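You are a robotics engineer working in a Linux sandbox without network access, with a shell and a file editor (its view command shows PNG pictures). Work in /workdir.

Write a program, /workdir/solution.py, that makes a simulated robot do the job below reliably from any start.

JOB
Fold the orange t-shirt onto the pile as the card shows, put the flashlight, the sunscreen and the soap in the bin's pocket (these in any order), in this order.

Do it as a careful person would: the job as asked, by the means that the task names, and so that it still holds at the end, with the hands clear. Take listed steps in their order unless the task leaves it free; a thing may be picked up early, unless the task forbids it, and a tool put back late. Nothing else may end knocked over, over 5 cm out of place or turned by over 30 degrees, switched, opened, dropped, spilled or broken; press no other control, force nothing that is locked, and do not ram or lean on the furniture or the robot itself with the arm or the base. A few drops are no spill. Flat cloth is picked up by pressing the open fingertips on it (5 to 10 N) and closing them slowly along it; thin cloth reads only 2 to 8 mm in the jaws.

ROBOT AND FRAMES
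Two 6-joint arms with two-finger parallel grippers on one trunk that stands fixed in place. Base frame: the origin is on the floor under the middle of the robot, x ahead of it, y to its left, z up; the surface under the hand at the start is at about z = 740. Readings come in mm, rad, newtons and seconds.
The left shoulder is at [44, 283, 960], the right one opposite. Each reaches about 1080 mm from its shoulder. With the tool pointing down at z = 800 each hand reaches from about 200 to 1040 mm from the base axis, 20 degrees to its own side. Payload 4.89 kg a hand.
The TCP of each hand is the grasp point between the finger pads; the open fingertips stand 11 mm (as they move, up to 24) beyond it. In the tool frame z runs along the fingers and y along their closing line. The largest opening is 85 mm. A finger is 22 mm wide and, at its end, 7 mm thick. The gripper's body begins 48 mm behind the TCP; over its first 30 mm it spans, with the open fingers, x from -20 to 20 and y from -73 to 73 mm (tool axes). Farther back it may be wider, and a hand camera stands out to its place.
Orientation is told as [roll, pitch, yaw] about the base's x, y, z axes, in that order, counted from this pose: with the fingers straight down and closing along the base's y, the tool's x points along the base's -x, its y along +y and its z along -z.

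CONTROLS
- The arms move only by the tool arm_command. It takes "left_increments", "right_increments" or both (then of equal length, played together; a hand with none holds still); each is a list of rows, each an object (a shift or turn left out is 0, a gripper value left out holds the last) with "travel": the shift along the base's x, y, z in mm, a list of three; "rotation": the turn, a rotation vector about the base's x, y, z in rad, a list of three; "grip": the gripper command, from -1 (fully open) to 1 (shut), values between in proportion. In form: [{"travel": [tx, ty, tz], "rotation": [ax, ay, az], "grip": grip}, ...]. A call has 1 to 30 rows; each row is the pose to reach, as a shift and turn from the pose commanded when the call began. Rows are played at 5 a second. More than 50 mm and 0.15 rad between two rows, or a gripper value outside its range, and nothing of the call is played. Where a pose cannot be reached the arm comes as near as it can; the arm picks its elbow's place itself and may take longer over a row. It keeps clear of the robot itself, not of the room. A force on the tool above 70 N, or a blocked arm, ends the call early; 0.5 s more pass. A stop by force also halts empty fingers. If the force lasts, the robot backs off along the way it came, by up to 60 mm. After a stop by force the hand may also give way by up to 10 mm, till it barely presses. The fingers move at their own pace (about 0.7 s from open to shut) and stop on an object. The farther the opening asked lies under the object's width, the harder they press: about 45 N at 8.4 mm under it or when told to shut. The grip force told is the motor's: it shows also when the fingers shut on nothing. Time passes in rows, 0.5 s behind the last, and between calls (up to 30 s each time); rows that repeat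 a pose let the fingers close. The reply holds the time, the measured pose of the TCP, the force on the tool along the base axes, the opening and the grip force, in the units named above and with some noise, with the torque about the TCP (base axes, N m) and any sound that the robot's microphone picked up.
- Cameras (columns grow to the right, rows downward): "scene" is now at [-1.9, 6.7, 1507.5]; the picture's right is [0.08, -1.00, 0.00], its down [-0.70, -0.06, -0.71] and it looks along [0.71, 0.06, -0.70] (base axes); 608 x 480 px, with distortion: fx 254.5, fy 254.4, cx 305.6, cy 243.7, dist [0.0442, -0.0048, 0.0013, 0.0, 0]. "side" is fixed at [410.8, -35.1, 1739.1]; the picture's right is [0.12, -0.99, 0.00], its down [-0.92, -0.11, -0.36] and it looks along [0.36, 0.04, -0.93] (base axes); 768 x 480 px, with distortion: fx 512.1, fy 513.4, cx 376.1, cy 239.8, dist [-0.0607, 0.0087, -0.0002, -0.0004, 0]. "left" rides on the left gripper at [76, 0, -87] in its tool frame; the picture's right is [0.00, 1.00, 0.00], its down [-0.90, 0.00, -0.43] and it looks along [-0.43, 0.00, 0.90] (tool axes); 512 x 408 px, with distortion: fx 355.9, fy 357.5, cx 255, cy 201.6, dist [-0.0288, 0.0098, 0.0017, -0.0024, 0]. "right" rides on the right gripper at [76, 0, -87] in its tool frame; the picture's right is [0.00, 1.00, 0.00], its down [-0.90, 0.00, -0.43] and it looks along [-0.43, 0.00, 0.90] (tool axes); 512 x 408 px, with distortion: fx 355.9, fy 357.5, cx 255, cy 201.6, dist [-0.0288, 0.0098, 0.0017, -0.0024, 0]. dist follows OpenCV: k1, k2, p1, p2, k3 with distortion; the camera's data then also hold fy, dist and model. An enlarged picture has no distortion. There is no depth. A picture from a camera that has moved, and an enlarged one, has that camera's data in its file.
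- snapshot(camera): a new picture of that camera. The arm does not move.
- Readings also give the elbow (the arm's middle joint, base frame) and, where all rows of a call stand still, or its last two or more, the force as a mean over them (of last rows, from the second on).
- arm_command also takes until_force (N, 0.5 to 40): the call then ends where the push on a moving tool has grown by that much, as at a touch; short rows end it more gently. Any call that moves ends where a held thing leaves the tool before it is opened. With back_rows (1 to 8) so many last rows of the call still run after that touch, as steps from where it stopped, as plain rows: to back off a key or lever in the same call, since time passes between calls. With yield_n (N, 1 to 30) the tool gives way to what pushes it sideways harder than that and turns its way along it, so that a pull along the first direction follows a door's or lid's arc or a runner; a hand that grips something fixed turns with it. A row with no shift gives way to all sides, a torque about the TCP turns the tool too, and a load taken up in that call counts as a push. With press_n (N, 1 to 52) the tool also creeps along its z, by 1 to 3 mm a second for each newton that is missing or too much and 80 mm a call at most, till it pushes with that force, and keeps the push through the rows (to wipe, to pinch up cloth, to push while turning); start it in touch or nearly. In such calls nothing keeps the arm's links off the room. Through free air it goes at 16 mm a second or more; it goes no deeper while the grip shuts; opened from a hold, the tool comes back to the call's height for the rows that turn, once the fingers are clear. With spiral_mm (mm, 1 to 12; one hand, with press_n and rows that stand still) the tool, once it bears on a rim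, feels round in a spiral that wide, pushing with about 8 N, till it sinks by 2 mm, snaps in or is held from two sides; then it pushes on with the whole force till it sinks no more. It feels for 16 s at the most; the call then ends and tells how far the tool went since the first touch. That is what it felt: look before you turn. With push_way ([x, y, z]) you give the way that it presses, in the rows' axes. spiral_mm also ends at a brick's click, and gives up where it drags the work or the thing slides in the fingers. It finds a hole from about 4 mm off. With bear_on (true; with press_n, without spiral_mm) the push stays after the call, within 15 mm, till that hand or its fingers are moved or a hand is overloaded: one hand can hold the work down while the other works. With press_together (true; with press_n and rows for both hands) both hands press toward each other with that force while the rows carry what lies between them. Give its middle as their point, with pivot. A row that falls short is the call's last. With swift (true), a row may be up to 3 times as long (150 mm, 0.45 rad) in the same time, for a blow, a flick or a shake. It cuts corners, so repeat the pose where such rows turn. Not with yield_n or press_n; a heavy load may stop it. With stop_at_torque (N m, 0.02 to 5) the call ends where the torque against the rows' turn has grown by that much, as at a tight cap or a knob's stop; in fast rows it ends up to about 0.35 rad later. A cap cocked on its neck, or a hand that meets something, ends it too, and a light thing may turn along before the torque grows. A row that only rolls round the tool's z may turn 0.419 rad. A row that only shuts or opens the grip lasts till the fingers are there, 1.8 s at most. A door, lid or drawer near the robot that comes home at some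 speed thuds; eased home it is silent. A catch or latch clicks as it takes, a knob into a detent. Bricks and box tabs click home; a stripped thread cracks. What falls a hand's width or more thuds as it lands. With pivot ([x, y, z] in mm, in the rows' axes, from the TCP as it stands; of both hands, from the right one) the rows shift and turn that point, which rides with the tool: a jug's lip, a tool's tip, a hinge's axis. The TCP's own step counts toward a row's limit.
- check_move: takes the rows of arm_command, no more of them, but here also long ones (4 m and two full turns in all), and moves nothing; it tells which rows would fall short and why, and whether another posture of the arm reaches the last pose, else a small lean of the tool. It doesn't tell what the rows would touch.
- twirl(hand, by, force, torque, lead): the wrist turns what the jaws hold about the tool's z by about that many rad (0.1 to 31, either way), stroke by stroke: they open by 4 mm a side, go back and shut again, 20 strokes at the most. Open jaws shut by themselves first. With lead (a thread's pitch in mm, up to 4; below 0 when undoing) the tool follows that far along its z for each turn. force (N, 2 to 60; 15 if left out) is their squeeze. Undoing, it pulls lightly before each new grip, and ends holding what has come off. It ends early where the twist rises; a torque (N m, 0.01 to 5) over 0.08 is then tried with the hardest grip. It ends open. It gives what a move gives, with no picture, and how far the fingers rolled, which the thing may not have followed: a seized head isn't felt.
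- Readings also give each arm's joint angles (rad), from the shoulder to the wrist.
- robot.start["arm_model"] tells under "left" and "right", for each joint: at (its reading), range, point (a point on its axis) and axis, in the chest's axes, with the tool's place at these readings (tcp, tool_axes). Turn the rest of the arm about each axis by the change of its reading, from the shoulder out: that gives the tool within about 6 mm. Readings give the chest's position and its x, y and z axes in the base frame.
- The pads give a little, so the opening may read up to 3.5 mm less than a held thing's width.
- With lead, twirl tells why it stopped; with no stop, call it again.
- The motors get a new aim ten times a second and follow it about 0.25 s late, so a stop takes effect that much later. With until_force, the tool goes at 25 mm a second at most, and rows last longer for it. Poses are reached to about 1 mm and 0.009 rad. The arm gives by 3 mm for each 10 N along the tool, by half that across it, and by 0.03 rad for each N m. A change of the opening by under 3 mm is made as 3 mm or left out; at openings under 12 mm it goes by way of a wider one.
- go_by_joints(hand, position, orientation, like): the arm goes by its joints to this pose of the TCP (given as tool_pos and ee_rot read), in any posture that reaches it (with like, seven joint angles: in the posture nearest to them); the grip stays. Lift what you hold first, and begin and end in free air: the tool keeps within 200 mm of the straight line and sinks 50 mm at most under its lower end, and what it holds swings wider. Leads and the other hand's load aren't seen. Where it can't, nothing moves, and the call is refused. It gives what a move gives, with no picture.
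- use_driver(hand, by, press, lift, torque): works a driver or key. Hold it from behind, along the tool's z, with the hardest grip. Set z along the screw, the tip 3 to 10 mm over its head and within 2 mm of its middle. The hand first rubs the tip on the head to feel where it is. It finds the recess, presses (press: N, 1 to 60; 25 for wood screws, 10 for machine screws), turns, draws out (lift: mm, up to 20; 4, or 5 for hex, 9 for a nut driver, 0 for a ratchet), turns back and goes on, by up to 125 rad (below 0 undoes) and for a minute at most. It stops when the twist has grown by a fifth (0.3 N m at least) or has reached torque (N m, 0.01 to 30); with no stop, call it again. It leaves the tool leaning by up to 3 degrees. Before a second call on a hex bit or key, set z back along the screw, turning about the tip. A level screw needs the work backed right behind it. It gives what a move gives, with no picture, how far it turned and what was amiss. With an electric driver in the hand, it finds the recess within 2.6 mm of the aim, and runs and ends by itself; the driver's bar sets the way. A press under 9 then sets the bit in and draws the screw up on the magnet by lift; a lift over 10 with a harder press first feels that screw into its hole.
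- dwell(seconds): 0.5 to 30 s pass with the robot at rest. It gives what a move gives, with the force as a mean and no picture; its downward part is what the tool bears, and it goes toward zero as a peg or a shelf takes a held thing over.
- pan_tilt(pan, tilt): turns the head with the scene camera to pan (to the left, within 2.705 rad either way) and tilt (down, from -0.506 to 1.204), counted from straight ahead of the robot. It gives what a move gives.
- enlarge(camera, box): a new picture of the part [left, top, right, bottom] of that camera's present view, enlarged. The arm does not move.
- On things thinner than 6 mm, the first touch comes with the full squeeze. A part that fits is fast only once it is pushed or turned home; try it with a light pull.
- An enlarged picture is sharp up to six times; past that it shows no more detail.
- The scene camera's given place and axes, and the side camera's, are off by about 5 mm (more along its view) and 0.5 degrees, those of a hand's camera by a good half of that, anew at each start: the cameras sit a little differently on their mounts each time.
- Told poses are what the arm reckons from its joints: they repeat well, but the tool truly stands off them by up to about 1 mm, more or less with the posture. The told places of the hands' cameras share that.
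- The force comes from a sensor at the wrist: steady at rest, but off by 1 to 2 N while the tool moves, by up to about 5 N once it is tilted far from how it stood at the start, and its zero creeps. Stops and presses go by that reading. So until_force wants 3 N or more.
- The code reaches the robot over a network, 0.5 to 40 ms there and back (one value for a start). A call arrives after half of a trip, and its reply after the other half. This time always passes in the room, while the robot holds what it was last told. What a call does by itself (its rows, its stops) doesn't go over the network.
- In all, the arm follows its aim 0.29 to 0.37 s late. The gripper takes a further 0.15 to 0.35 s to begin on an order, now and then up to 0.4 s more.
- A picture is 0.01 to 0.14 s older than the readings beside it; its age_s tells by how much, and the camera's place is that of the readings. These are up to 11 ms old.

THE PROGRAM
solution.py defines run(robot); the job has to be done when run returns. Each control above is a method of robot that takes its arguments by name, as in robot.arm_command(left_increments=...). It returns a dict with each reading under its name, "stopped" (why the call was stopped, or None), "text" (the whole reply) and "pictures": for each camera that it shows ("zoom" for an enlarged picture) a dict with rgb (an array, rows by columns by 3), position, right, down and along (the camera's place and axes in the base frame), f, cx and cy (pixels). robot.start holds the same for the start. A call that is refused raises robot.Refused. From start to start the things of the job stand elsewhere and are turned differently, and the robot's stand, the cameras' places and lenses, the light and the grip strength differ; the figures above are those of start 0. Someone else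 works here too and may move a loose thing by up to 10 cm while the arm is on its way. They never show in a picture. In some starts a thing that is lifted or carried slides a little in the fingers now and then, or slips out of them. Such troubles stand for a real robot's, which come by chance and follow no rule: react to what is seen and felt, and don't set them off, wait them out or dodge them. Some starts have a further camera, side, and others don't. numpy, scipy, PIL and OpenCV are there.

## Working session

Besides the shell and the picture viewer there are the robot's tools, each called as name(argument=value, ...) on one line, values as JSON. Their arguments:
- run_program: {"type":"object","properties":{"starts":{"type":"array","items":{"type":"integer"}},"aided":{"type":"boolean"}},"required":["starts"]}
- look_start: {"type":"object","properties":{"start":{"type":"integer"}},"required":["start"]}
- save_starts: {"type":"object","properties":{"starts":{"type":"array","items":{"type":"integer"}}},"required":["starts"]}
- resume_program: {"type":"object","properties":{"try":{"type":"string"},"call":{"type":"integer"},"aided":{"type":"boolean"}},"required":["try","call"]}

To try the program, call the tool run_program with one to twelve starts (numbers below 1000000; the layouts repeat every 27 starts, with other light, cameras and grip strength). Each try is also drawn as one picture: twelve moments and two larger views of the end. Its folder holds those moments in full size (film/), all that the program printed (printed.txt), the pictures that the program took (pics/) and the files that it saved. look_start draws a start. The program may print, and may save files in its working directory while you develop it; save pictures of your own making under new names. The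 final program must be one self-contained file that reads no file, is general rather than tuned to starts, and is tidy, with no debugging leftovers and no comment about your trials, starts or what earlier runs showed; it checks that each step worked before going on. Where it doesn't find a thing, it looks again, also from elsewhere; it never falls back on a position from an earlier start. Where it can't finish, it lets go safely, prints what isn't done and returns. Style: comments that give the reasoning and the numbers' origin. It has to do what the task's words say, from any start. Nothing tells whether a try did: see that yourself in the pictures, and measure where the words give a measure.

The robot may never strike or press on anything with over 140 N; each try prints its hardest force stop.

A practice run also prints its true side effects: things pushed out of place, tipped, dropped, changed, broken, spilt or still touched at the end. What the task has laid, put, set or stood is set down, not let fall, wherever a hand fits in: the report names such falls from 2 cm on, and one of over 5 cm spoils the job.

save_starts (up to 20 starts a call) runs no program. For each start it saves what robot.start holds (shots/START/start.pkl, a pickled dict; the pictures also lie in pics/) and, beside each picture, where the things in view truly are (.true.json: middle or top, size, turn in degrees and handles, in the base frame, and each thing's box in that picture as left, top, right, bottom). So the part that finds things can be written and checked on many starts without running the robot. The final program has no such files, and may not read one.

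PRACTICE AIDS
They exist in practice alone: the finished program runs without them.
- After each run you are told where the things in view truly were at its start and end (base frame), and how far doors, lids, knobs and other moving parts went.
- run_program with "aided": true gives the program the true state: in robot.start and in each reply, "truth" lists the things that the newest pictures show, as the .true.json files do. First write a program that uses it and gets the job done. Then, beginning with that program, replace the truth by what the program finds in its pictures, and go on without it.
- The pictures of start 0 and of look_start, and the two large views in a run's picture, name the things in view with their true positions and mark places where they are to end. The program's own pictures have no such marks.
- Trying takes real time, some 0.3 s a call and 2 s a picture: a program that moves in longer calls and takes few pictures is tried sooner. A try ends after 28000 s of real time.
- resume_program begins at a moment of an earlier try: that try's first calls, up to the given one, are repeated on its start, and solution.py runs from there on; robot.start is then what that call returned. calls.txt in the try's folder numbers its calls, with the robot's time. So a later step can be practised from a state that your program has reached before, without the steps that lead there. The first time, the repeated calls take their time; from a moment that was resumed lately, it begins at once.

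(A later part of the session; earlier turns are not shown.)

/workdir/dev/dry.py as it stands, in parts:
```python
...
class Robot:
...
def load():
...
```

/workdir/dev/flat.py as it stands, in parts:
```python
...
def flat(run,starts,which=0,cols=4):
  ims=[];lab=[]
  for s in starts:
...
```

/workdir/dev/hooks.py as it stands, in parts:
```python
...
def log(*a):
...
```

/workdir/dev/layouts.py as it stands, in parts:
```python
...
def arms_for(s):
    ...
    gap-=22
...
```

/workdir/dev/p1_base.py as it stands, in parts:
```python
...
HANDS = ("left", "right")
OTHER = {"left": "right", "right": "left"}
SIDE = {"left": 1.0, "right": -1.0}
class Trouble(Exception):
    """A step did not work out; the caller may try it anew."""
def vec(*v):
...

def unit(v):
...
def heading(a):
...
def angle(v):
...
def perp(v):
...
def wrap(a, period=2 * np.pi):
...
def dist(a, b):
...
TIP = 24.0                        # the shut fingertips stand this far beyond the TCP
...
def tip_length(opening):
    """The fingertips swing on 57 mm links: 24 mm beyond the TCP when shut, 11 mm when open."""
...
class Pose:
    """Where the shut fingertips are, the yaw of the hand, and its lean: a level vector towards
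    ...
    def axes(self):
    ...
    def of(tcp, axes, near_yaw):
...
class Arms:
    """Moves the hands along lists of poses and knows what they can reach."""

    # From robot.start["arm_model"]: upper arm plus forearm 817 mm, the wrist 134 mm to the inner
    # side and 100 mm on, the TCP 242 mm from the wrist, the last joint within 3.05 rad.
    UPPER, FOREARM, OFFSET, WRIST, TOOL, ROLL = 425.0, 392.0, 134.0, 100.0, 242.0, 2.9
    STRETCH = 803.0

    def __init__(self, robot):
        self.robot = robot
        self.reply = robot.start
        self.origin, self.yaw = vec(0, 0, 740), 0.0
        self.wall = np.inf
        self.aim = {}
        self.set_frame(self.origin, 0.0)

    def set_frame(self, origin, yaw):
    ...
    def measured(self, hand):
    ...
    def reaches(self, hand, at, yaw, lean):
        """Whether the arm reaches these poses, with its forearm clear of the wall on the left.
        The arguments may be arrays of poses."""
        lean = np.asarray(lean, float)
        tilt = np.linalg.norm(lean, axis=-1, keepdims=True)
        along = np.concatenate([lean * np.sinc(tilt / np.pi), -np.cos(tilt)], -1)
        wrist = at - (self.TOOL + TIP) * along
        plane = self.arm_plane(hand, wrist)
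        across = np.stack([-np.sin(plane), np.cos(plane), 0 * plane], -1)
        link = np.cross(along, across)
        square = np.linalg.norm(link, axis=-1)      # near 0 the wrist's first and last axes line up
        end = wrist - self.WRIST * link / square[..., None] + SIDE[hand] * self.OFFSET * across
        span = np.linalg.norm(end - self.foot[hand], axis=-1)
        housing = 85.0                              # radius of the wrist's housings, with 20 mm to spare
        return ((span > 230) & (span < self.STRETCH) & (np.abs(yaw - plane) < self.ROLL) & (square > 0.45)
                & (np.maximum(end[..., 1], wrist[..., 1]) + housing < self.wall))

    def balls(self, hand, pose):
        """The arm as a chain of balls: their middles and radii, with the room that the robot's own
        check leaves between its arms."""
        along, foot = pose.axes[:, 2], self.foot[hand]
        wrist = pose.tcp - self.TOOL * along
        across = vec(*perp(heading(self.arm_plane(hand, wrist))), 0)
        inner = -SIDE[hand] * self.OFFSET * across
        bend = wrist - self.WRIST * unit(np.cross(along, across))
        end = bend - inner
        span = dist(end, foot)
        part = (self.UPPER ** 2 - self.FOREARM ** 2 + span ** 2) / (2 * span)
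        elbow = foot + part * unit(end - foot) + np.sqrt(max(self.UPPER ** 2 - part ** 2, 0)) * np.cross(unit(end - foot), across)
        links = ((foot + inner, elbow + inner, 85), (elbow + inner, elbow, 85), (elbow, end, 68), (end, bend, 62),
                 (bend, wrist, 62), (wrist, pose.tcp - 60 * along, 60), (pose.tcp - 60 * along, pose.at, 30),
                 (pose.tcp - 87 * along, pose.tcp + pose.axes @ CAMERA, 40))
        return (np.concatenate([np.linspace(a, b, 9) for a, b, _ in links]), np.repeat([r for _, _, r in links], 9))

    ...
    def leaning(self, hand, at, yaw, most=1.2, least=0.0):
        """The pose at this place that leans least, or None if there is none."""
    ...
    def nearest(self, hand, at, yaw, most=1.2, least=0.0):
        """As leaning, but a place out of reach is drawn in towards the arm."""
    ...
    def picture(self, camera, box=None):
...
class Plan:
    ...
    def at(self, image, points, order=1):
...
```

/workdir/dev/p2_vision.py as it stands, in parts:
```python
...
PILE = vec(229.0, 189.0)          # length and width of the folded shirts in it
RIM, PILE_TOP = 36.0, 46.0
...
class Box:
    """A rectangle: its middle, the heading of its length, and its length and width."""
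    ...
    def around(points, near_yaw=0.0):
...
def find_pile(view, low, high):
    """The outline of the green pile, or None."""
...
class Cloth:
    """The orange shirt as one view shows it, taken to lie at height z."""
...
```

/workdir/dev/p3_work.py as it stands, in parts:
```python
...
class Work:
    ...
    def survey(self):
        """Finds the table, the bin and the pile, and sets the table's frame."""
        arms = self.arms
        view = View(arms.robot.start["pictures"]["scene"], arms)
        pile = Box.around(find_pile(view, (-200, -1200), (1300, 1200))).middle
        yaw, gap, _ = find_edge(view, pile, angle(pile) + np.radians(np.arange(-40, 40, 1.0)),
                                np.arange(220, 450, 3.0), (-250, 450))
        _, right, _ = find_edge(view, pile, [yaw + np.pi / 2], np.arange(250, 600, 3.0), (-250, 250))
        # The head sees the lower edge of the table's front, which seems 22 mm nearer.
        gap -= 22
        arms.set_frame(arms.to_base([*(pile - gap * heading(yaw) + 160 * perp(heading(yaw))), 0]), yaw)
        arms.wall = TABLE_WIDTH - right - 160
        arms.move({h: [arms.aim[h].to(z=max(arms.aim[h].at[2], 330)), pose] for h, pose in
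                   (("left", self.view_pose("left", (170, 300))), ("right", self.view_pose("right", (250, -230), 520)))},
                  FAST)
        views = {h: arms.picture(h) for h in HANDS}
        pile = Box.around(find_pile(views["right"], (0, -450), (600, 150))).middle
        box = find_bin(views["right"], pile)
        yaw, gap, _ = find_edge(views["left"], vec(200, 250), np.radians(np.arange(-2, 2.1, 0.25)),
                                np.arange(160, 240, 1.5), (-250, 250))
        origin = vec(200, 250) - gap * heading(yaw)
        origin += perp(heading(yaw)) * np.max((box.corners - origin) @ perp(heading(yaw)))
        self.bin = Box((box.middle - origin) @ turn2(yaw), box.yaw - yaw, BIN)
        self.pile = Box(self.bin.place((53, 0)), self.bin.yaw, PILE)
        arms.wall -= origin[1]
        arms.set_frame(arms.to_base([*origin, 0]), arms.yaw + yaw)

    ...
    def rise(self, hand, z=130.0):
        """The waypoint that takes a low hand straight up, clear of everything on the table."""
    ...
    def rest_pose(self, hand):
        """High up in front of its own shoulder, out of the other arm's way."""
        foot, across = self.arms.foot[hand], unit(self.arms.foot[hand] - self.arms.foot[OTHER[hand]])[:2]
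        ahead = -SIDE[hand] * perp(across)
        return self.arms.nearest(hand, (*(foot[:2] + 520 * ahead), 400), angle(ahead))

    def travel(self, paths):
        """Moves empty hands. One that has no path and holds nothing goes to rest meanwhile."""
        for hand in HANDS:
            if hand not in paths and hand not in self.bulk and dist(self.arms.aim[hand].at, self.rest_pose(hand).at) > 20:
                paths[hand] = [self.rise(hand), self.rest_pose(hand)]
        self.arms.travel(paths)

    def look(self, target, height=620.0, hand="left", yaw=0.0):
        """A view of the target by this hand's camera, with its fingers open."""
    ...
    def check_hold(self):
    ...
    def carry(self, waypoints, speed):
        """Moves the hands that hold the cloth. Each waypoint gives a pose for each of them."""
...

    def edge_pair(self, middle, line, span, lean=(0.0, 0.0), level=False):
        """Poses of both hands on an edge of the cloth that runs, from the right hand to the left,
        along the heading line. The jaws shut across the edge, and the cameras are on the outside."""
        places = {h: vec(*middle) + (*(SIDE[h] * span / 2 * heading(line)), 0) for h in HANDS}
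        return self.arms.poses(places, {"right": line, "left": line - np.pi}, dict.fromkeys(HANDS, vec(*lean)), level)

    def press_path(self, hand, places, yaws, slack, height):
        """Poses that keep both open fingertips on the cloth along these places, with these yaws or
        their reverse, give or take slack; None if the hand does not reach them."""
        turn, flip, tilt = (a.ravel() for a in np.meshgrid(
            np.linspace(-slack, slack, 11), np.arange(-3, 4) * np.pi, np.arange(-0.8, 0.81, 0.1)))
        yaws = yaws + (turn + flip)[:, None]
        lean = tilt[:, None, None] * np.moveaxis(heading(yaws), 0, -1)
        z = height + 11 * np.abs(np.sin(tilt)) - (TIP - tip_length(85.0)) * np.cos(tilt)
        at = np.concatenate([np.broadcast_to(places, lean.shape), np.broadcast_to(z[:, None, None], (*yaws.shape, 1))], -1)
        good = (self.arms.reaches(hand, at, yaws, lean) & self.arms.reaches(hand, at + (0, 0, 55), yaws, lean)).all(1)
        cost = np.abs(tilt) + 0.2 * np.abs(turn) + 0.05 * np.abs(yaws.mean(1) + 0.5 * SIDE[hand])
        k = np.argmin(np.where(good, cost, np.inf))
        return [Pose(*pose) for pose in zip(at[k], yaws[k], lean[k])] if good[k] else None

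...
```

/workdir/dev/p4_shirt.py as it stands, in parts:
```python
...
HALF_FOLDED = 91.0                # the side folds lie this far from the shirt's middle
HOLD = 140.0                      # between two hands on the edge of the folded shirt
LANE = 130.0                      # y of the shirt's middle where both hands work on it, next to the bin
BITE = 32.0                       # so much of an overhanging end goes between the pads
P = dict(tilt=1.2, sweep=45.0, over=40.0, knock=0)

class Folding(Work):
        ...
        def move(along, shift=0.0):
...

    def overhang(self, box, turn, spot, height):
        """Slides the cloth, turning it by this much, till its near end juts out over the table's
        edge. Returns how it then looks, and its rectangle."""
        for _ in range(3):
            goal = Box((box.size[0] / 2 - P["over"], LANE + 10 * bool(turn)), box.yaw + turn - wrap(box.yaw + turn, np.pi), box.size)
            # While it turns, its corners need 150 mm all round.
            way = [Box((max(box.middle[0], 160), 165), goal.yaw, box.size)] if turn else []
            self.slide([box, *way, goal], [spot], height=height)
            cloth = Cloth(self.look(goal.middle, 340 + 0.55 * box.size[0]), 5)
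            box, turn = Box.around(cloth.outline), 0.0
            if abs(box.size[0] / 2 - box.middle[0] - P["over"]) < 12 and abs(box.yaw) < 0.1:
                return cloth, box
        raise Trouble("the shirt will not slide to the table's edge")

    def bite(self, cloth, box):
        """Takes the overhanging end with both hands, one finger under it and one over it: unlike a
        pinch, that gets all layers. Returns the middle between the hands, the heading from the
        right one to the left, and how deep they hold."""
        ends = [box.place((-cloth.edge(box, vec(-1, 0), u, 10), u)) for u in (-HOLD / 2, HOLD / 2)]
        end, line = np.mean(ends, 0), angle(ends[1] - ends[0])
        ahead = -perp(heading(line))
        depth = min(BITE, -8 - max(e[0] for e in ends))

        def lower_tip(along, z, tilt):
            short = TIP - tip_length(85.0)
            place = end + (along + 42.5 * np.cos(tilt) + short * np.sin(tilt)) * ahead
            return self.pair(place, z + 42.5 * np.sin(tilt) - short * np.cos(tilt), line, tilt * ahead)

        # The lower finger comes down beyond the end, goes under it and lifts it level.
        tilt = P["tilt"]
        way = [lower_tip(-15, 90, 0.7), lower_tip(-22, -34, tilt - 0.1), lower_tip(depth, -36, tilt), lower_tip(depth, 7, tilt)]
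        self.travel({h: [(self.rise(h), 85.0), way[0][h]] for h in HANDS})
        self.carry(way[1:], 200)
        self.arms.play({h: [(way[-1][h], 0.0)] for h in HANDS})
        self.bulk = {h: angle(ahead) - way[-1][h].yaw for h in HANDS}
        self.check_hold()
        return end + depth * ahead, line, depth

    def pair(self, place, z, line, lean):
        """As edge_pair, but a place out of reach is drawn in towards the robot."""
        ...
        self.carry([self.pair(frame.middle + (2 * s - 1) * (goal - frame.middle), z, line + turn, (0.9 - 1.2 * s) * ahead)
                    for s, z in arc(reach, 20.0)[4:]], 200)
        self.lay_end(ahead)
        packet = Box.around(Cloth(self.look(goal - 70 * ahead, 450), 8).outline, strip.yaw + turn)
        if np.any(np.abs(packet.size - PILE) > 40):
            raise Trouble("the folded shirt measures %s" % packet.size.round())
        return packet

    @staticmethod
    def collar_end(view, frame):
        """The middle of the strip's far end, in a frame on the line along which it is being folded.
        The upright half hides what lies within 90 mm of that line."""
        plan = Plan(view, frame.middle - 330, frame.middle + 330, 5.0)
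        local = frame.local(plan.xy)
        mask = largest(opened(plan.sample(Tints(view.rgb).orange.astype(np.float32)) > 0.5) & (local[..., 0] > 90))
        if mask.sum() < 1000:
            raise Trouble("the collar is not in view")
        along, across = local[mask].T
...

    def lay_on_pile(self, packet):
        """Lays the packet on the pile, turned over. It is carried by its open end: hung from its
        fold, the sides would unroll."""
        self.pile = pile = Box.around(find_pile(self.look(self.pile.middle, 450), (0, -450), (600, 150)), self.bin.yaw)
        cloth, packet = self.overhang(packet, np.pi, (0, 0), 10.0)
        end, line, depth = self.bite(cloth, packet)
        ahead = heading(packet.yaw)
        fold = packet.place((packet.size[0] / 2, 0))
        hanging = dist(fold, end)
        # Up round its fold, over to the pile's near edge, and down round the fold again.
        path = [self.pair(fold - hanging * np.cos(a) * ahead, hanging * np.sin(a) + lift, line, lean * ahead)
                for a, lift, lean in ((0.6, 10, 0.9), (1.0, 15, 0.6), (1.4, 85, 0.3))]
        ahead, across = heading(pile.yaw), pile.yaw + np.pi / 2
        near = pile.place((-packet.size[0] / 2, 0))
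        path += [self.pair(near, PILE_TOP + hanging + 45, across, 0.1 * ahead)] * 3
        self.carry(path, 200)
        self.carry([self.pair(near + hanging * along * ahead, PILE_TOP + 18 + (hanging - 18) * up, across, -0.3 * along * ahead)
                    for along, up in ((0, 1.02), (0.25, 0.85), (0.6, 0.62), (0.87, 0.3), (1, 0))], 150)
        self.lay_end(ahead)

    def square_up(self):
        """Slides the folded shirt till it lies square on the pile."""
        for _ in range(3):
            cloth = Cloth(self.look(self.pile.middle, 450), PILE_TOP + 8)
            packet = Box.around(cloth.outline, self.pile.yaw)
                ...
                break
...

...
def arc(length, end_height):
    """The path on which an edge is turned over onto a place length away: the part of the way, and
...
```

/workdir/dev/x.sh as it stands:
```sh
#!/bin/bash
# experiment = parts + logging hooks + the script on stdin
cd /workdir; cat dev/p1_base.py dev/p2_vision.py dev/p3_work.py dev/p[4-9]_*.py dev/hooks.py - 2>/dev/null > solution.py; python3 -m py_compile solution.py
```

View /workdir/runs/015_start4/film.png

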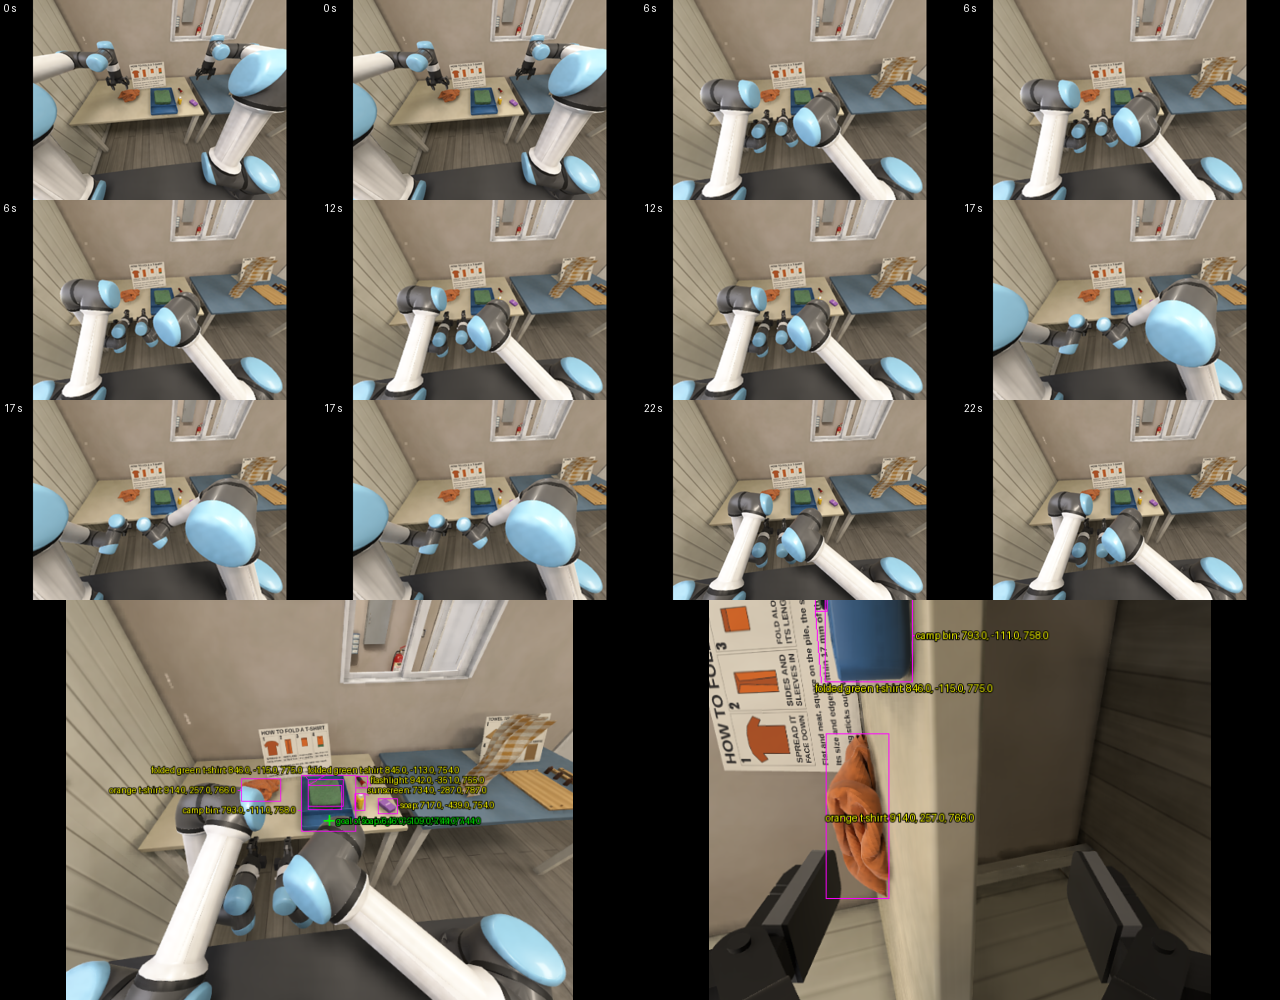

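```bash
cd /workdir/dev; python3 - <<'EOF'
def sub(f,a,b,n=1):
    s=open(f).read(); assert s.count(a)>=1,(f,a); open(f,'w').write(s.replace(a,b) if n==0 else s.replace(a,b,n))
s=open('p1_base.py').read()
i=s.index('        end = wrist - self.WRIST * link / square'); j=s.index('    def balls(')
s=s[:i]+'''        link = link / square[..., None]
        end = wrist - self.WRIST * link + SIDE[hand] * self.OFFSET * across
        arm = end - self.foot[hand]
        span = np.linalg.norm(arm, axis=-1)
        out = np.stack([np.cos(plane), np.sin(plane), 0 * plane], -1)
        forearm = np.arctan2((arm * out).sum(-1), arm[..., 2]) + np.arccos(np.clip(
            (self.FOREARM ** 2 + span ** 2 - self.UPPER ** 2) / (2 * self.FOREARM * span), -1, 1))
        bend = forearm + np.arctan2((along * out).sum(-1), -along[..., 2])
        # The link, set upright again with the hand, points where the last joint reads 0.
        zero = link[..., :2] + link[..., 2:] * along[..., :2] / (1 - along[..., 2:])
        roll = yaw - plane - wrap(np.arctan2(zero[..., 1], zero[..., 0]) - plane)
        housing = 85.0                              # radius of the wrist's housings, with 20 mm to spare
        return ((span > 230) & (span < self.STRETCH) & (np.abs(roll) < self.ROLL) & (square > 0.45) & (bend < self.BEND)
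                & ((arm @ self.ahead > self.TRUNK) | (arm[..., 2] > 60))
                & (np.maximum(end[..., 1], wrist[..., 1]) + housing < self.wall))

'''+s[j:]
open('p1_base.py','w').write(s)
sub('p1_base.py','''    # side and 100 mm on, the TCP 242 mm from the wrist, the last joint within 3.05 rad.
    UPPER, FOREARM, OFFSET, WRIST, TOOL, ROLL = 425.0, 392.0, 134.0, 100.0, 242.0, 2.9
    STRETCH = 803.0
''','''    # side and 100 mm on, the TCP 242 mm from the wrist, the wrist's first joint within 4.76 rad
    # and its last within 3.05 rad. The limits here keep a margin.
    UPPER, FOREARM, OFFSET, WRIST, TOOL = 425.0, 392.0, 134.0, 100.0, 242.0
    STRETCH, BEND, ROLL = 803.0, 4.68, 2.9
    TRUNK = 200.0         # a low forearm has to end this far ahead of the arm's foot to clear the trunk
''')
sub('p1_base.py','''        for hand in HANDS:
            self.aim[hand] = self.measured(hand)

    def from_base''','''        self.ahead = self.turn.T @ vec(1, 0, 0)
        for hand in HANDS:
            self.aim[hand] = self.measured(hand)

    def from_base''')
sub('p1_base.py','''        """Whether the arm reaches these poses, with its forearm clear of the wall on the left.
        The arguments may be arrays of poses."""''','''        """Whether the arm reaches these poses, with its forearm clear of the trunk and of the wall
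        on the left. The arguments may be arrays of poses."""''')
sub('p3_work.py','''        foot, across = self.arms.foot[hand], unit(self.arms.foot[hand] - self.arms.foot[OTHER[hand]])[:2]
        ahead = -SIDE[hand] * perp(across)
        return self.arms.nearest(hand, (*(foot[:2] + 520 * ahead), 400), angle(ahead))''','''        arms = self.arms
        return arms.nearest(hand, (*(arms.foot[hand] + 520 * arms.ahead)[:2], 400), angle(arms.ahead))''')
s=open('p3_work.py').read()
i=s.index('    def edge_pair'); j=s.index('    def press_path')
s=s[:i]+s[j:]
open('p3_work.py','w').write(s)

s=open('p4_shirt.py').read()
i=s.index('    def bite('); j=s.index('    @staticmethod\n    def collar_end'); k=s.index('    def lay_on_pile'); l=s.index('    def square_up')
s=s[:i]+'''    def pair(self, place, z, way, pitch):
        """Poses of both hands at the corners of an end of the folded shirt, which leaves them along
        the heading way and falls by pitch. The fingers lie in the cloth's plane and point inward,
        which keeps the wrists apart and off the trunk. A place out of reach is drawn in."""
        along = vec(*(np.cos(pitch) * heading(way)), -np.sin(pitch))
        left = vec(*perp(heading(way)), 0)
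        ideal = {}
        for hand in HANDS:
            fingers = np.cos(P["splay"]) * along - SIDE[hand] * np.sin(P["splay"]) * left
            closing = SIDE[hand] * np.cross(left, along)
            ideal[hand] = Pose.of(vec(0, 0, 0), np.column_stack([np.cross(closing, fingers), closing, fingers]),
                                  way + SIDE[hand] * np.pi / 2)
        for back in range(0, 100, 6):
            poses = self.arms.poses({h: vec(place[0] - back, place[1], z) + SIDE[h] * HOLD / 2 * left for h in HANDS},
                                    {h: ideal[h].yaw for h in HANDS}, {h: ideal[h].lean for h in HANDS})
            if poses:
                return poses
        raise Trouble("the arms cannot hold the shirt at %s" % place.round())

    def bite(self, cloth, box):
        """Takes the overhanging end with both hands, one finger under it and one over it: unlike a
        pinch, that gets all layers. Returns the middle between the hands, the heading of the
        cloth, and how deep they hold."""
        ends = [box.place((-cloth.edge(box, vec(-1, 0), u, 10), u)) for u in (-68, 68)]
        end, way = np.mean(ends, 0), angle(ends[1] - ends[0]) - np.pi / 2
        depth = min(BITE, -15 - max(e[0] for e in ends))

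        def lower_tips(along, z, pitch):
            place = end + along * heading(way)
            poses = self.pair(place + 28 * heading(way), z + 30, way, pitch)
            for hand, pose in poses.items():
                tip = pose.axes @ (0, 42.5 * SIDE[hand], tip_length(85.0) - TIP)
                pose.at = vec(*(place + SIDE[hand] * HOLD / 2 * perp(heading(way))), z) - tip
            return poses

        # The lower fingers come down beyond the end, go under it and lift it level.
        pitch = P["pitch"]
        path = [lower_tips(-15, 80, 1.1), lower_tips(-22, -36, pitch + 0.1), lower_tips(depth, -38, pitch), lower_tips(depth, 10, pitch)]
        self.travel({h: [(self.rise(h), 85.0), path[0][h]] for h in HANDS})
        self.carry(path[1:], 200)
        self.arms.move({h: [(path[-1][h], 0.0)] for h in HANDS})
        self.bulk = {h: way - path[-1][h].yaw for h in HANDS}
        self.check_hold()
        return end + depth * heading(way), way, depth

    def lay_end(self, place, z, way):
        """Lets go of a bitten end. It stands up between the fingers, and the near ones lay it flat."""
        arms = self.arms
        path = [self.pair(place + P["sweep"] * heading(way), z + dz, way, 1.8) for dz in (3, 45)]
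        arms.move({h: [(arms.aim[h], 26.0), (path[0][h], 26.0, 120), path[1][h]] for h in HANDS})
        self.bulk = {}

    def fold_in_half(self, strip):
        """Folds the hem up to the shoulders. Returns the packet."""
        cloth, strip = self.overhang(strip, 0.0, (-70, 0), 0.0)
        hem, way, depth = self.bite(cloth, strip)
        ahead = heading(strip.yaw)
        # Where the hands hold, the shoulders end 14 mm short of the collar's points.
        short = 14 + depth
        reach = strip.size[0] - short - depth

        # The right hand may not reach the shoulders; the strip is then drawn back as far as is needed.
        def within_reach(pull):
            place = hem + (reach + P["sweep"] - pull) * ahead + (0, -HOLD / 2)
            return self.arms.leaning("right", (*place, 25), -np.pi / 2, 0.85)

        start = hem - next((pull for pull in range(0, 150, 10) if within_reach(pull)), 150) * ahead
        rising = [self.pair(start + s * reach * ahead, max(z, 50), way, 1.1) for s, z in arc(reach, 20.0)[1:4]]
        self.carry([self.pair(start + 15 * ahead, 50, way, 1.1), *rising], 200)

        # Any slack at one hand has turned the strip on the way. With the hem upright, both hand
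        # cameras see where the collar has come to lie.
        frame = Box(start + reach / 2 * ahead, strip.yaw)
        top = frame.place(np.mean([self.collar_end(self.arms.picture(h), frame) for h in HANDS], 0))
        turn = wrap(angle(top - start) - strip.yaw)
        ahead = heading(strip.yaw + turn)
        goal = top - short * ahead
        self.carry([self.pair(frame.middle + (2 * s - 1) * (goal - frame.middle), z, way + turn, 0.6 + 1.3 * s)
                    for s, z in arc(reach, 24.0)[4:]], 200)
        self.lay_end(goal, 24.0, way + turn)
        packet = Box.around(Cloth(self.look(goal - 70 * ahead, 450), 8).outline, strip.yaw + turn)
        if np.any(np.abs(packet.size - PILE) > 40):
            raise Trouble("the folded shirt measures %s" % packet.size.round())
        return packet

'''+s[j:k]+'''    def lay_on_pile(self, packet):
        """Lays the packet on the pile, turned over. It is carried by its open end: hung from its
        fold, the sides would unroll."""
        self.pile = pile = Box.around(find_pile(self.look(self.pile.middle, 450), (0, -450), (600, 150)), self.bin.yaw)
        cloth, packet = self.overhang(packet, np.pi, (0, 0), 10.0)
        end, way, _ = self.bite(cloth, packet)
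        fold = packet.place((packet.size[0] / 2, 0))
        hanging = dist(fold, end)
        # Up round its fold, over to the pile's near edge, and down round the fold again.
        path = [self.pair(fold - hanging * np.cos(a) * heading(packet.yaw), hanging * np.sin(a) + lift, way, a + 0.1)
                for a, lift in ((0.6, 10), (1.0, 15), (1.4, 85))]
        near, ahead = pile.place((-packet.size[0] / 2, 0)), heading(pile.yaw)
        self.carry(path + [self.pair(near, PILE_TOP + hanging + 45, pile.yaw, np.pi / 2)] * 3, 200)
        self.carry([self.pair(near + hanging * along * ahead, PILE_TOP + 24 + (hanging - 24) * up, pile.yaw, 1.5 + 0.4 * along)
                    for along, up in ((0, 1.02), (0.25, 0.85), (0.6, 0.62), (0.87, 0.3), (1, 0))], 150)
        self.lay_end(near + hanging * ahead, PILE_TOP + 24, pile.yaw)

'''+s[l:]
open('p4_shirt.py','w').write(s)
sub('p4_shirt.py','P = dict(tilt=1.2, sweep=45.0, over=40.0, knock=0)','P = dict(pitch=0.55, splay=0.65, sweep=45.0, over=48.0, knock=0)')
sub('p4_shirt.py','HOLD = 140.0 ','HOLD = 124.0 ')
EOF
cat > e10.py <<'EOF'
def main(robot):
    w=Folding(robot); w.survey(); A=w.arms
    class C:
        def edge(s,*a): return 110.0
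    try: w.bite(C(),Box((62,LANE),0,(220,190)))
    except Trouble as e: log(e)
    log([(A.aim[h].lean*10,A.aim[h].axes[:,1]*10) for h in HANDS])
    w.bulk={}
    for x,z,p in ((-80,50,1.1),(-150,50,1.1),(0,160,1.1),(250,24,1.9)):
        ps=w.pair(vec(x,LANE),z,0.0,p)
        A.move({h:[ps[h]] for h in HANDS},200); log('   want',x,[(A.aim[h].lean*10,A.aim[h].axes[:,1]*10) for h in HANDS])
        if z==160: A.picture('left'); A.picture('right')
EOF
cd ..; dev/x.sh < dev/e10.py; cd dev; python3 mock.py 2>&1 | cut -c1-200; python3 - <<'EOF'
from dry import *
import layouts
ns=load(); np.set_printoptions(precision=2)
for s in (0,4,14,6):
    A0,b,T=layouts.arms_for(s)
    w=ns['Folding'](Robot(s,None)); A=w.arms; A.set_frame(A0.origin,A0.yaw); A.wall=A0.wall
    for x,z,p in ((-45,-6,0.65),(10,-8,0.55),(-140,50,1.1),(250,24,1.9)):
        ps=w.pair(np.array([x,130.]),z,0.0,p)
        print(s,x,[(ps[h].at[0].round(),ps[h].axes[:,2],ps[h].axes[:,1],ps[h].axes[:,0]) for h in ps].__repr__().replace('array','').replace('np.float64',''))
EOF
```

```text
0 ok t=143 cpu 2.0 turns 3 touch 6 
1 ok t=134 cpu 1.7 turns 2 touch 6 ROOM slide/slide/touch-10.0
2 ok t=143 cpu 2.0 turns 3 touch 6 
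3 ok t=143 cpu 2.2 turns 3 touch 6 
4 ok t=136 cpu 1.8 turns 2 touch 6 
5 ok t=134 cpu 1.7 turns 2 touch 6 
6 ok t=142 cpu 2.0 turns 3 touch 6 
7 ok t=148 cpu 2.0 turns 4 touch 6 
8 ok t=143 cpu 2.0 turns 3 touch 6 
9 ok t=141 cpu 1.7 turns 3 touch 6 lay_on_pile/bite:l
10 fold_shirt spread take_hem pinch_tip: Trouble('the left hand cannot get at the shirt') t=2 cpu 0.1 turns 0 touch 0 
11 ok t=136 cpu 1.7 turns 2 touch 6 
12 ok t=149 cpu 2.0 turns 4 touch 6 
13 ok t=140 cpu 1.7 turns 3 touch 6 fold_in_half:l
14 ok t=146 cpu 2.0 turns 4 touch 5 fold_in_half:l
15 ok t=136 cpu 1.8 turns 2 touch 6 
16 ok t=144 cpu 2.3 turns 3 touch 6 
17 ok t=141 cpu 1.7 turns 3 touch 6 fold_in_half:l
18 ok t=141 cpu 1.6 turns 3 touch 6 
19 ok t=149 cpu 1.9 turns 4 touch 6 
20 ok t=139 cpu 2.2 turns 2 touch 6 
21 ok t=140 cpu 1.7 turns 3 touch 6 fold_in_half:l
22 ok t=142 cpu 1.9 turns 3 touch 6 fold_in_half:l
23 ok t=143 cpu 2.2 turns 3 touch 6 
24 ok t=141 cpu 1.8 turns 3 touch 6 fold_in_half:l
25 ok t=139 cpu 2.0 turns 2 touch 6 
26 ok t=142 cpu 1.9 turns 3 touch 6 
0 -45 [((-45.0), ([ 0.41, -0.65, -0.64]), ([-0.79,  0.09, -0.6 ]), ([-0.45, -0.76,  0.48])), ((-45.0), ([ 0.63,  0.61, -0.48]), ([ 0.61, -0.  ,  0.8 ]), ([-0.48,  0.8 ,  0.37]))]
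0 10 [((10.0), ([ 0.62, -0.62, -0.48]), ([-0.6 ,  0.03, -0.8 ]), ([-0.51, -0.78,  0.36])), ((10.0), ([ 0.68,  0.61, -0.42]), ([ 0.52, -0.  ,  0.85]), ([-0.52,  0.8 ,  0.32]))]
0 -140 [((-140.0), ([ 0.18, -0.62, -0.76]), ([-0.96,  0.06, -0.28]), ([-0.22, -0.78,  0.58])), ((-140.0), ([ 0.36,  0.61, -0.71]), ([ 0.89, -0.  ,  0.45]), ([-0.27,  0.8 ,  0.54]))]
0 250 [((250.0), ([-0.26, -0.61, -0.75]), ([-0.95, -0.  ,  0.32]), ([ 0.2 , -0.8 ,  0.57])), ((250.0), ([ 0.02,  0.76, -0.65]), ([ 0.99, -0.08, -0.07]), ([0.1 , 0.65, 0.76]))]
4 -45 [((-45.0), ([ 0.49, -0.64, -0.59]), ([-0.74,  0.06, -0.67]), ([-0.46, -0.77,  0.44])), ((-45.0), ([ 0.63,  0.61, -0.48]), ([ 0.61, -0.  ,  0.8 ]), ([-0.48,  0.8 ,  0.37]))]
4 10 [((10.0), ([ 0.68, -0.61, -0.42]), ([-0.52,  0.  , -0.85]), ([-0.52, -0.8 ,  0.32])), ((10.0), ([ 0.68,  0.61, -0.42]), ([ 0.52, -0.  ,  0.85]), ([-0.52,  0.8 ,  0.32]))]
4 -140 [((-140.0), ([ 0.1 , -0.54, -0.84]), ([-0.98,  0.11, -0.18]), ([-0.19, -0.83,  0.52])), ((-140.0), ([ 0.36,  0.61, -0.71]), ([ 0.89, -0.  ,  0.45]), ([-0.27,  0.8 ,  0.54]))]
4 250 [((250.0), ([-0.26, -0.61, -0.75]), ([-0.95, -0.  ,  0.32]), ([ 0.2 , -0.8 ,  0.57])), ((250.0), ([-0.26,  0.61, -0.75]), ([ 0.95, -0.  , -0.32]), ([0.2 , 0.8 , 0.57]))]
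14 -45 [((-45.0), ([ 0.4 , -0.71, -0.57]), ([-0.79,  0.05, -0.61]), ([-0.46, -0.7 ,  0.54])), ((-45.0), ([ 0.63,  0.61, -0.48]), ([ 0.61, -0.  ,  0.8 ]), ([-0.48,  0.8 ,  0.37]))]
14 10 [((10.0), ([ 0.55, -0.64, -0.54]), ([-0.67,  0.06, -0.74]), ([-0.51, -0.77,  0.4 ])), ((10.0), ([ 0.68,  0.61, -0.42]), ([ 0.52, -0.  ,  0.85]), ([-0.52,  0.8 ,  0.32]))]
14 -140 [((-140.0), ([ 0.36, -0.61, -0.71]), ([-0.89, -0.  , -0.45]), ([-0.27, -0.8 ,  0.54])), ((-140.0), ([ 0.36,  0.61, -0.71]), ([ 0.89, -0.  ,  0.45]), ([-0.27,  0.8 ,  0.54]))]
14 250 [((238.0), ([-0.26, -0.61, -0.75]), ([-0.95, -0.  ,  0.32]), ([ 0.2 , -0.8 ,  0.57])), ((238.0), ([ 0.52,  0.64, -0.56]), ([ 0.84, -0.3 ,  0.45]), ([-0.12,  0.7 ,  0.7 ]))]
6 -45 [((-45.0), ([ 0.63, -0.61, -0.48]), ([-0.61,  0.  , -0.8 ]), ([-0.48, -0.8 ,  0.37])), ((-45.0), ([ 0.63,  0.61, -0.48]), ([ 0.61, -0.  ,  0.8 ]), ([-0.48,  0.8 ,  0.37]))]
6 10 [((10.0), ([ 0.68, -0.61, -0.42]), ([-0.52,  0.  , -0.85]), ([-0.52, -0.8 ,  0.32])), ((10.0), ([ 0.68,  0.61, -0.42]), ([ 0.52, -0.  ,  0.85]), ([-0.52,  0.8 ,  0.32]))]
6 -140 [((-140.0), ([ 0.18, -0.62, -0.76]), ([-0.96,  0.06, -0.28]), ([-0.22, -0.78,  0.58])), ((-140.0), ([ 0.36,  0.61, -0.71]), ([ 0.89, -0.  ,  0.45]), ([-0.27,  0.8 ,  0.54]))]
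6 250 [((250.0), ([-0.26, -0.61, -0.75]), ([-0.95, -0.  ,  0.32]), ([ 0.2 , -0.8 ,  0.57])), ((250.0), ([-0.08,  0.61, -0.79]), ([ 0.99, -0.06, -0.14]), ([0.14, 0.79, 0.6 ]))]
```

```bash
cd /workdir/dev; python3 - <<'EOF'
def sub(f,a,b,n=1):
    s=open(f).read(); assert s.count(a)>=1,(f,a); open(f,'w').write(s.replace(a,b) if n==0 else s.replace(a,b,n))
sub('p4_shirt.py','def pair(self, place, z, way, pitch):','def pair(self, place, z, way, pitch, dip=0.0):')
sub('p4_shirt.py','''            fingers = np.cos(P["splay"]) * along - SIDE[hand] * np.sin(P["splay"]) * left
            closing = SIDE[hand] * np.cross(left, along)
''','''            out = SIDE[hand] * np.cos(dip) * left + np.sin(dip) * np.cross(along, left)
            fingers, closing = np.cos(P["splay"]) * along - np.sin(P["splay"]) * out, np.cross(out, along)
''')
sub('p4_shirt.py','poses = self.pair(place + 28 * heading(way), z + 30, way, pitch)','poses = self.pair(place + 20 * heading(way), z + 34, way, pitch, P["dip"])')
sub('p4_shirt.py','''path = [lower_tips(-15, 80, 1.1), lower_tips(-22, -36, pitch + 0.1), lower_tips(depth, -38, pitch), lower_tips(depth, 10, pitch)]''',
'''path = [lower_tips(-20, 80, 0.9), lower_tips(-25, -44, pitch), lower_tips(depth - 6, -44, pitch),
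                lower_tips(depth, -25, pitch), lower_tips(depth, 8, pitch)]''')
sub('p4_shirt.py','pitch=0.55, splay=0.65,','pitch=0.3, dip=0.35, splay=0.75,')
sub('p4_shirt.py','def overhang(self, box, turn, spot, height):','def overhang(self, box, over, turn, spot, height):')
sub('p4_shirt.py','P["over"]','over',0)
sub('p4_shirt.py','self.overhang(strip, 0.0,','self.overhang(strip, P["over"], 0.0,')
sub('p4_shirt.py','self.overhang(packet, np.pi,','self.overhang(packet, P["over"] + 10, np.pi,')
EOF
cd ..; dev/x.sh < dev/e10.py; cd dev; python3 mock.py 2>&1 | cut -c1-200 | awk 'NF>8'; python3 - <<'EOF'
from dry import *
import layouts
ns=load(); np.set_printoptions(precision=2)
for s in (0,4,14,9):
    A0,b,T=layouts.arms_for(s)
    w=ns['Folding'](Robot(s,None)); A=w.arms; A.set_frame(A0.origin,A0.yaw); A.wall=A0.wall
    for x,z,p in ((-55,-10,0.3),(5,-10,0.3)):
        ps=w.pair(np.array([x,130.]),z,0.0,p,0.35)
        print(s,x,[(ps[h].at[0].round(),ps[h].axes[:,2],ps[h].axes[:,1]) for h in ps].__repr__().replace('array','').replace('np.float64',''))
EOF
```

```text
0 ok t=144 cpu 1.9 turns 3 touch 6 
1 ok t=136 cpu 1.6 turns 2 touch 6 ROOM slide/slide/touch-10.0
2 ok t=144 cpu 2.0 turns 3 touch 6 
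3 ok t=145 cpu 2.1 turns 3 touch 6 ROOM look/tr-10.0
4 ok t=137 cpu 1.7 turns 2 touch 6 
5 ok t=135 cpu 1.7 turns 2 touch 6 
6 ok t=144 cpu 1.9 turns 3 touch 6 
7 ok t=149 cpu 1.8 turns 4 touch 6 
8 ok t=144 cpu 1.8 turns 3 touch 6 
9 ok t=142 cpu 1.6 turns 3 touch 6 
10 fold_shirt spread take_hem pinch_tip: Trouble('the left hand cannot get at the shirt') t=2 cpu 0.1 turns 0 touch 0 
11 ok t=136 cpu 1.7 turns 2 touch 6 
12 ok t=149 cpu 1.9 turns 4 touch 6 
13 ok t=142 cpu 1.6 turns 3 touch 6 fold_in_half:l lay_on_pile/bite:l
14 ok t=147 cpu 1.8 turns 4 touch 5 fold_in_half:l
15 ok t=137 cpu 1.8 turns 2 touch 6 
16 ok t=144 cpu 2.1 turns 3 touch 6 
17 ok t=142 cpu 1.7 turns 3 touch 6 fold_in_half/bite:l fold_in_half:l
18 ok t=141 cpu 1.7 turns 3 touch 6 
19 ok t=150 cpu 1.9 turns 4 touch 6 
20 ok t=140 cpu 2.3 turns 2 touch 6 
21 ok t=142 cpu 1.8 turns 3 touch 6 fold_in_half:l
22 ok t=144 cpu 1.9 turns 3 touch 6 fold_in_half/bite:l fold_in_half:l lay_on_pile/bite:l
23 ok t=145 cpu 2.3 turns 3 touch 6 
24 ok t=143 cpu 1.9 turns 3 touch 6 fold_in_half:l lay_on_pile/bite:l
25 ok t=139 cpu 2.1 turns 2 touch 6 
26 ok t=144 cpu 2.0 turns 3 touch 6 
0 -55 [((-55.0), ([ 0.39, -0.8 , -0.45]), ([-0.44,  0.27, -0.86])), ((-55.0), ([ 0.63,  0.64, -0.44]), ([0.28, 0.34, 0.9 ]))]
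0 5 [((5.0), ([ 0.56, -0.66, -0.5 ]), ([-0.34,  0.36, -0.87])), ((5.0), ([ 0.63,  0.64, -0.44]), ([0.28, 0.34, 0.9 ]))]
4 -55 [((-55.0), ([ 0.52, -0.53, -0.67]), ([-0.44,  0.51, -0.74])), ((-55.0), ([ 0.63,  0.64, -0.44]), ([0.28, 0.34, 0.9 ]))]
4 5 [((5.0), ([ 0.63, -0.64, -0.44]), ([-0.28,  0.34, -0.9 ])), ((5.0), ([ 0.63,  0.64, -0.44]), ([0.28, 0.34, 0.9 ]))]
14 -55 [((-55.0), ([ 0.39, -0.8 , -0.45]), ([-0.44,  0.27, -0.86])), ((-55.0), ([ 0.63,  0.64, -0.44]), ([0.28, 0.34, 0.9 ]))]
14 5 [((5.0), ([ 0.56, -0.66, -0.5 ]), ([-0.34,  0.36, -0.87])), ((5.0), ([ 0.63,  0.64, -0.44]), ([0.28, 0.34, 0.9 ]))]
9 -55 [((-55.0), ([ 0.42, -0.69, -0.6 ]), ([-0.47,  0.4 , -0.79])), ((-55.0), ([ 0.63,  0.64, -0.44]), ([0.28, 0.34, 0.9 ]))]
9 5 [((5.0), ([ 0.63, -0.64, -0.44]), ([-0.28,  0.34, -0.9 ])), ((5.0), ([ 0.63,  0.64, -0.44]), ([0.28, 0.34, 0.9 ]))]
```

```bash
cd /workdir; ls; ls dev; wc -l dev/*.py; cat dev/x.sh
```

```text
__pycache__
dev
pics
runs
shots
solution.py
start0
view
cal.py
devutil.py
dry.py
e1.py
e10.py
e2.py
e3.py
e4.py
e5.py
e6.py
e7.py
e8.py
e9.py
feas.py
fin.py
fin2.py
fin3.py
flat.py
geo.py
hooks.py
layouts.py
lib7.py
mock.py
mont.py
old
p1_base.py
p2_vision.py
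p3_work.py
p4_shirt.py
runs.py
sheet.py
t_fit.py
x.sh
xlib.py
zooms.py
    30 dev/cal.py
    25 dev/devutil.py
    31 dev/dry.py
    60 dev/e1.py
    12 dev/e10.py
    27 dev/e2.py
    81 dev/e3.py
    41 dev/e4.py
    27 dev/e5.py
    39 dev/e6.py
   106 dev/e7.py
    97 dev/e8.py
    20 dev/e9.py
    27 dev/feas.py
    11 dev/fin.py
    13 dev/fin2.py
    14 dev/fin3.py
    11 dev/flat.py
    32 dev/geo.py
    69 dev/hooks.py
    22 dev/layouts.py
    67 dev/lib7.py
    55 dev/mock.py
    14 dev/mont.py
   381 dev/p1_base.py
   177 dev/p2_vision.py
   194 dev/p3_work.py
   332 dev/p4_shirt.py
    22 dev/runs.py
    11 dev/sheet.py
     9 dev/t_fit.py
    81 dev/xlib.py
     6 dev/zooms.py
  2144 total
#!/bin/bash
# experiment = parts + logging hooks + the script on stdin
cd /workdir; cat dev/p1_base.py dev/p2_vision.py dev/p3_work.py dev/p[4-9]_*.py dev/hooks.py - 2>/dev/null > solution.py; python3 -m py_compile solution.py
```

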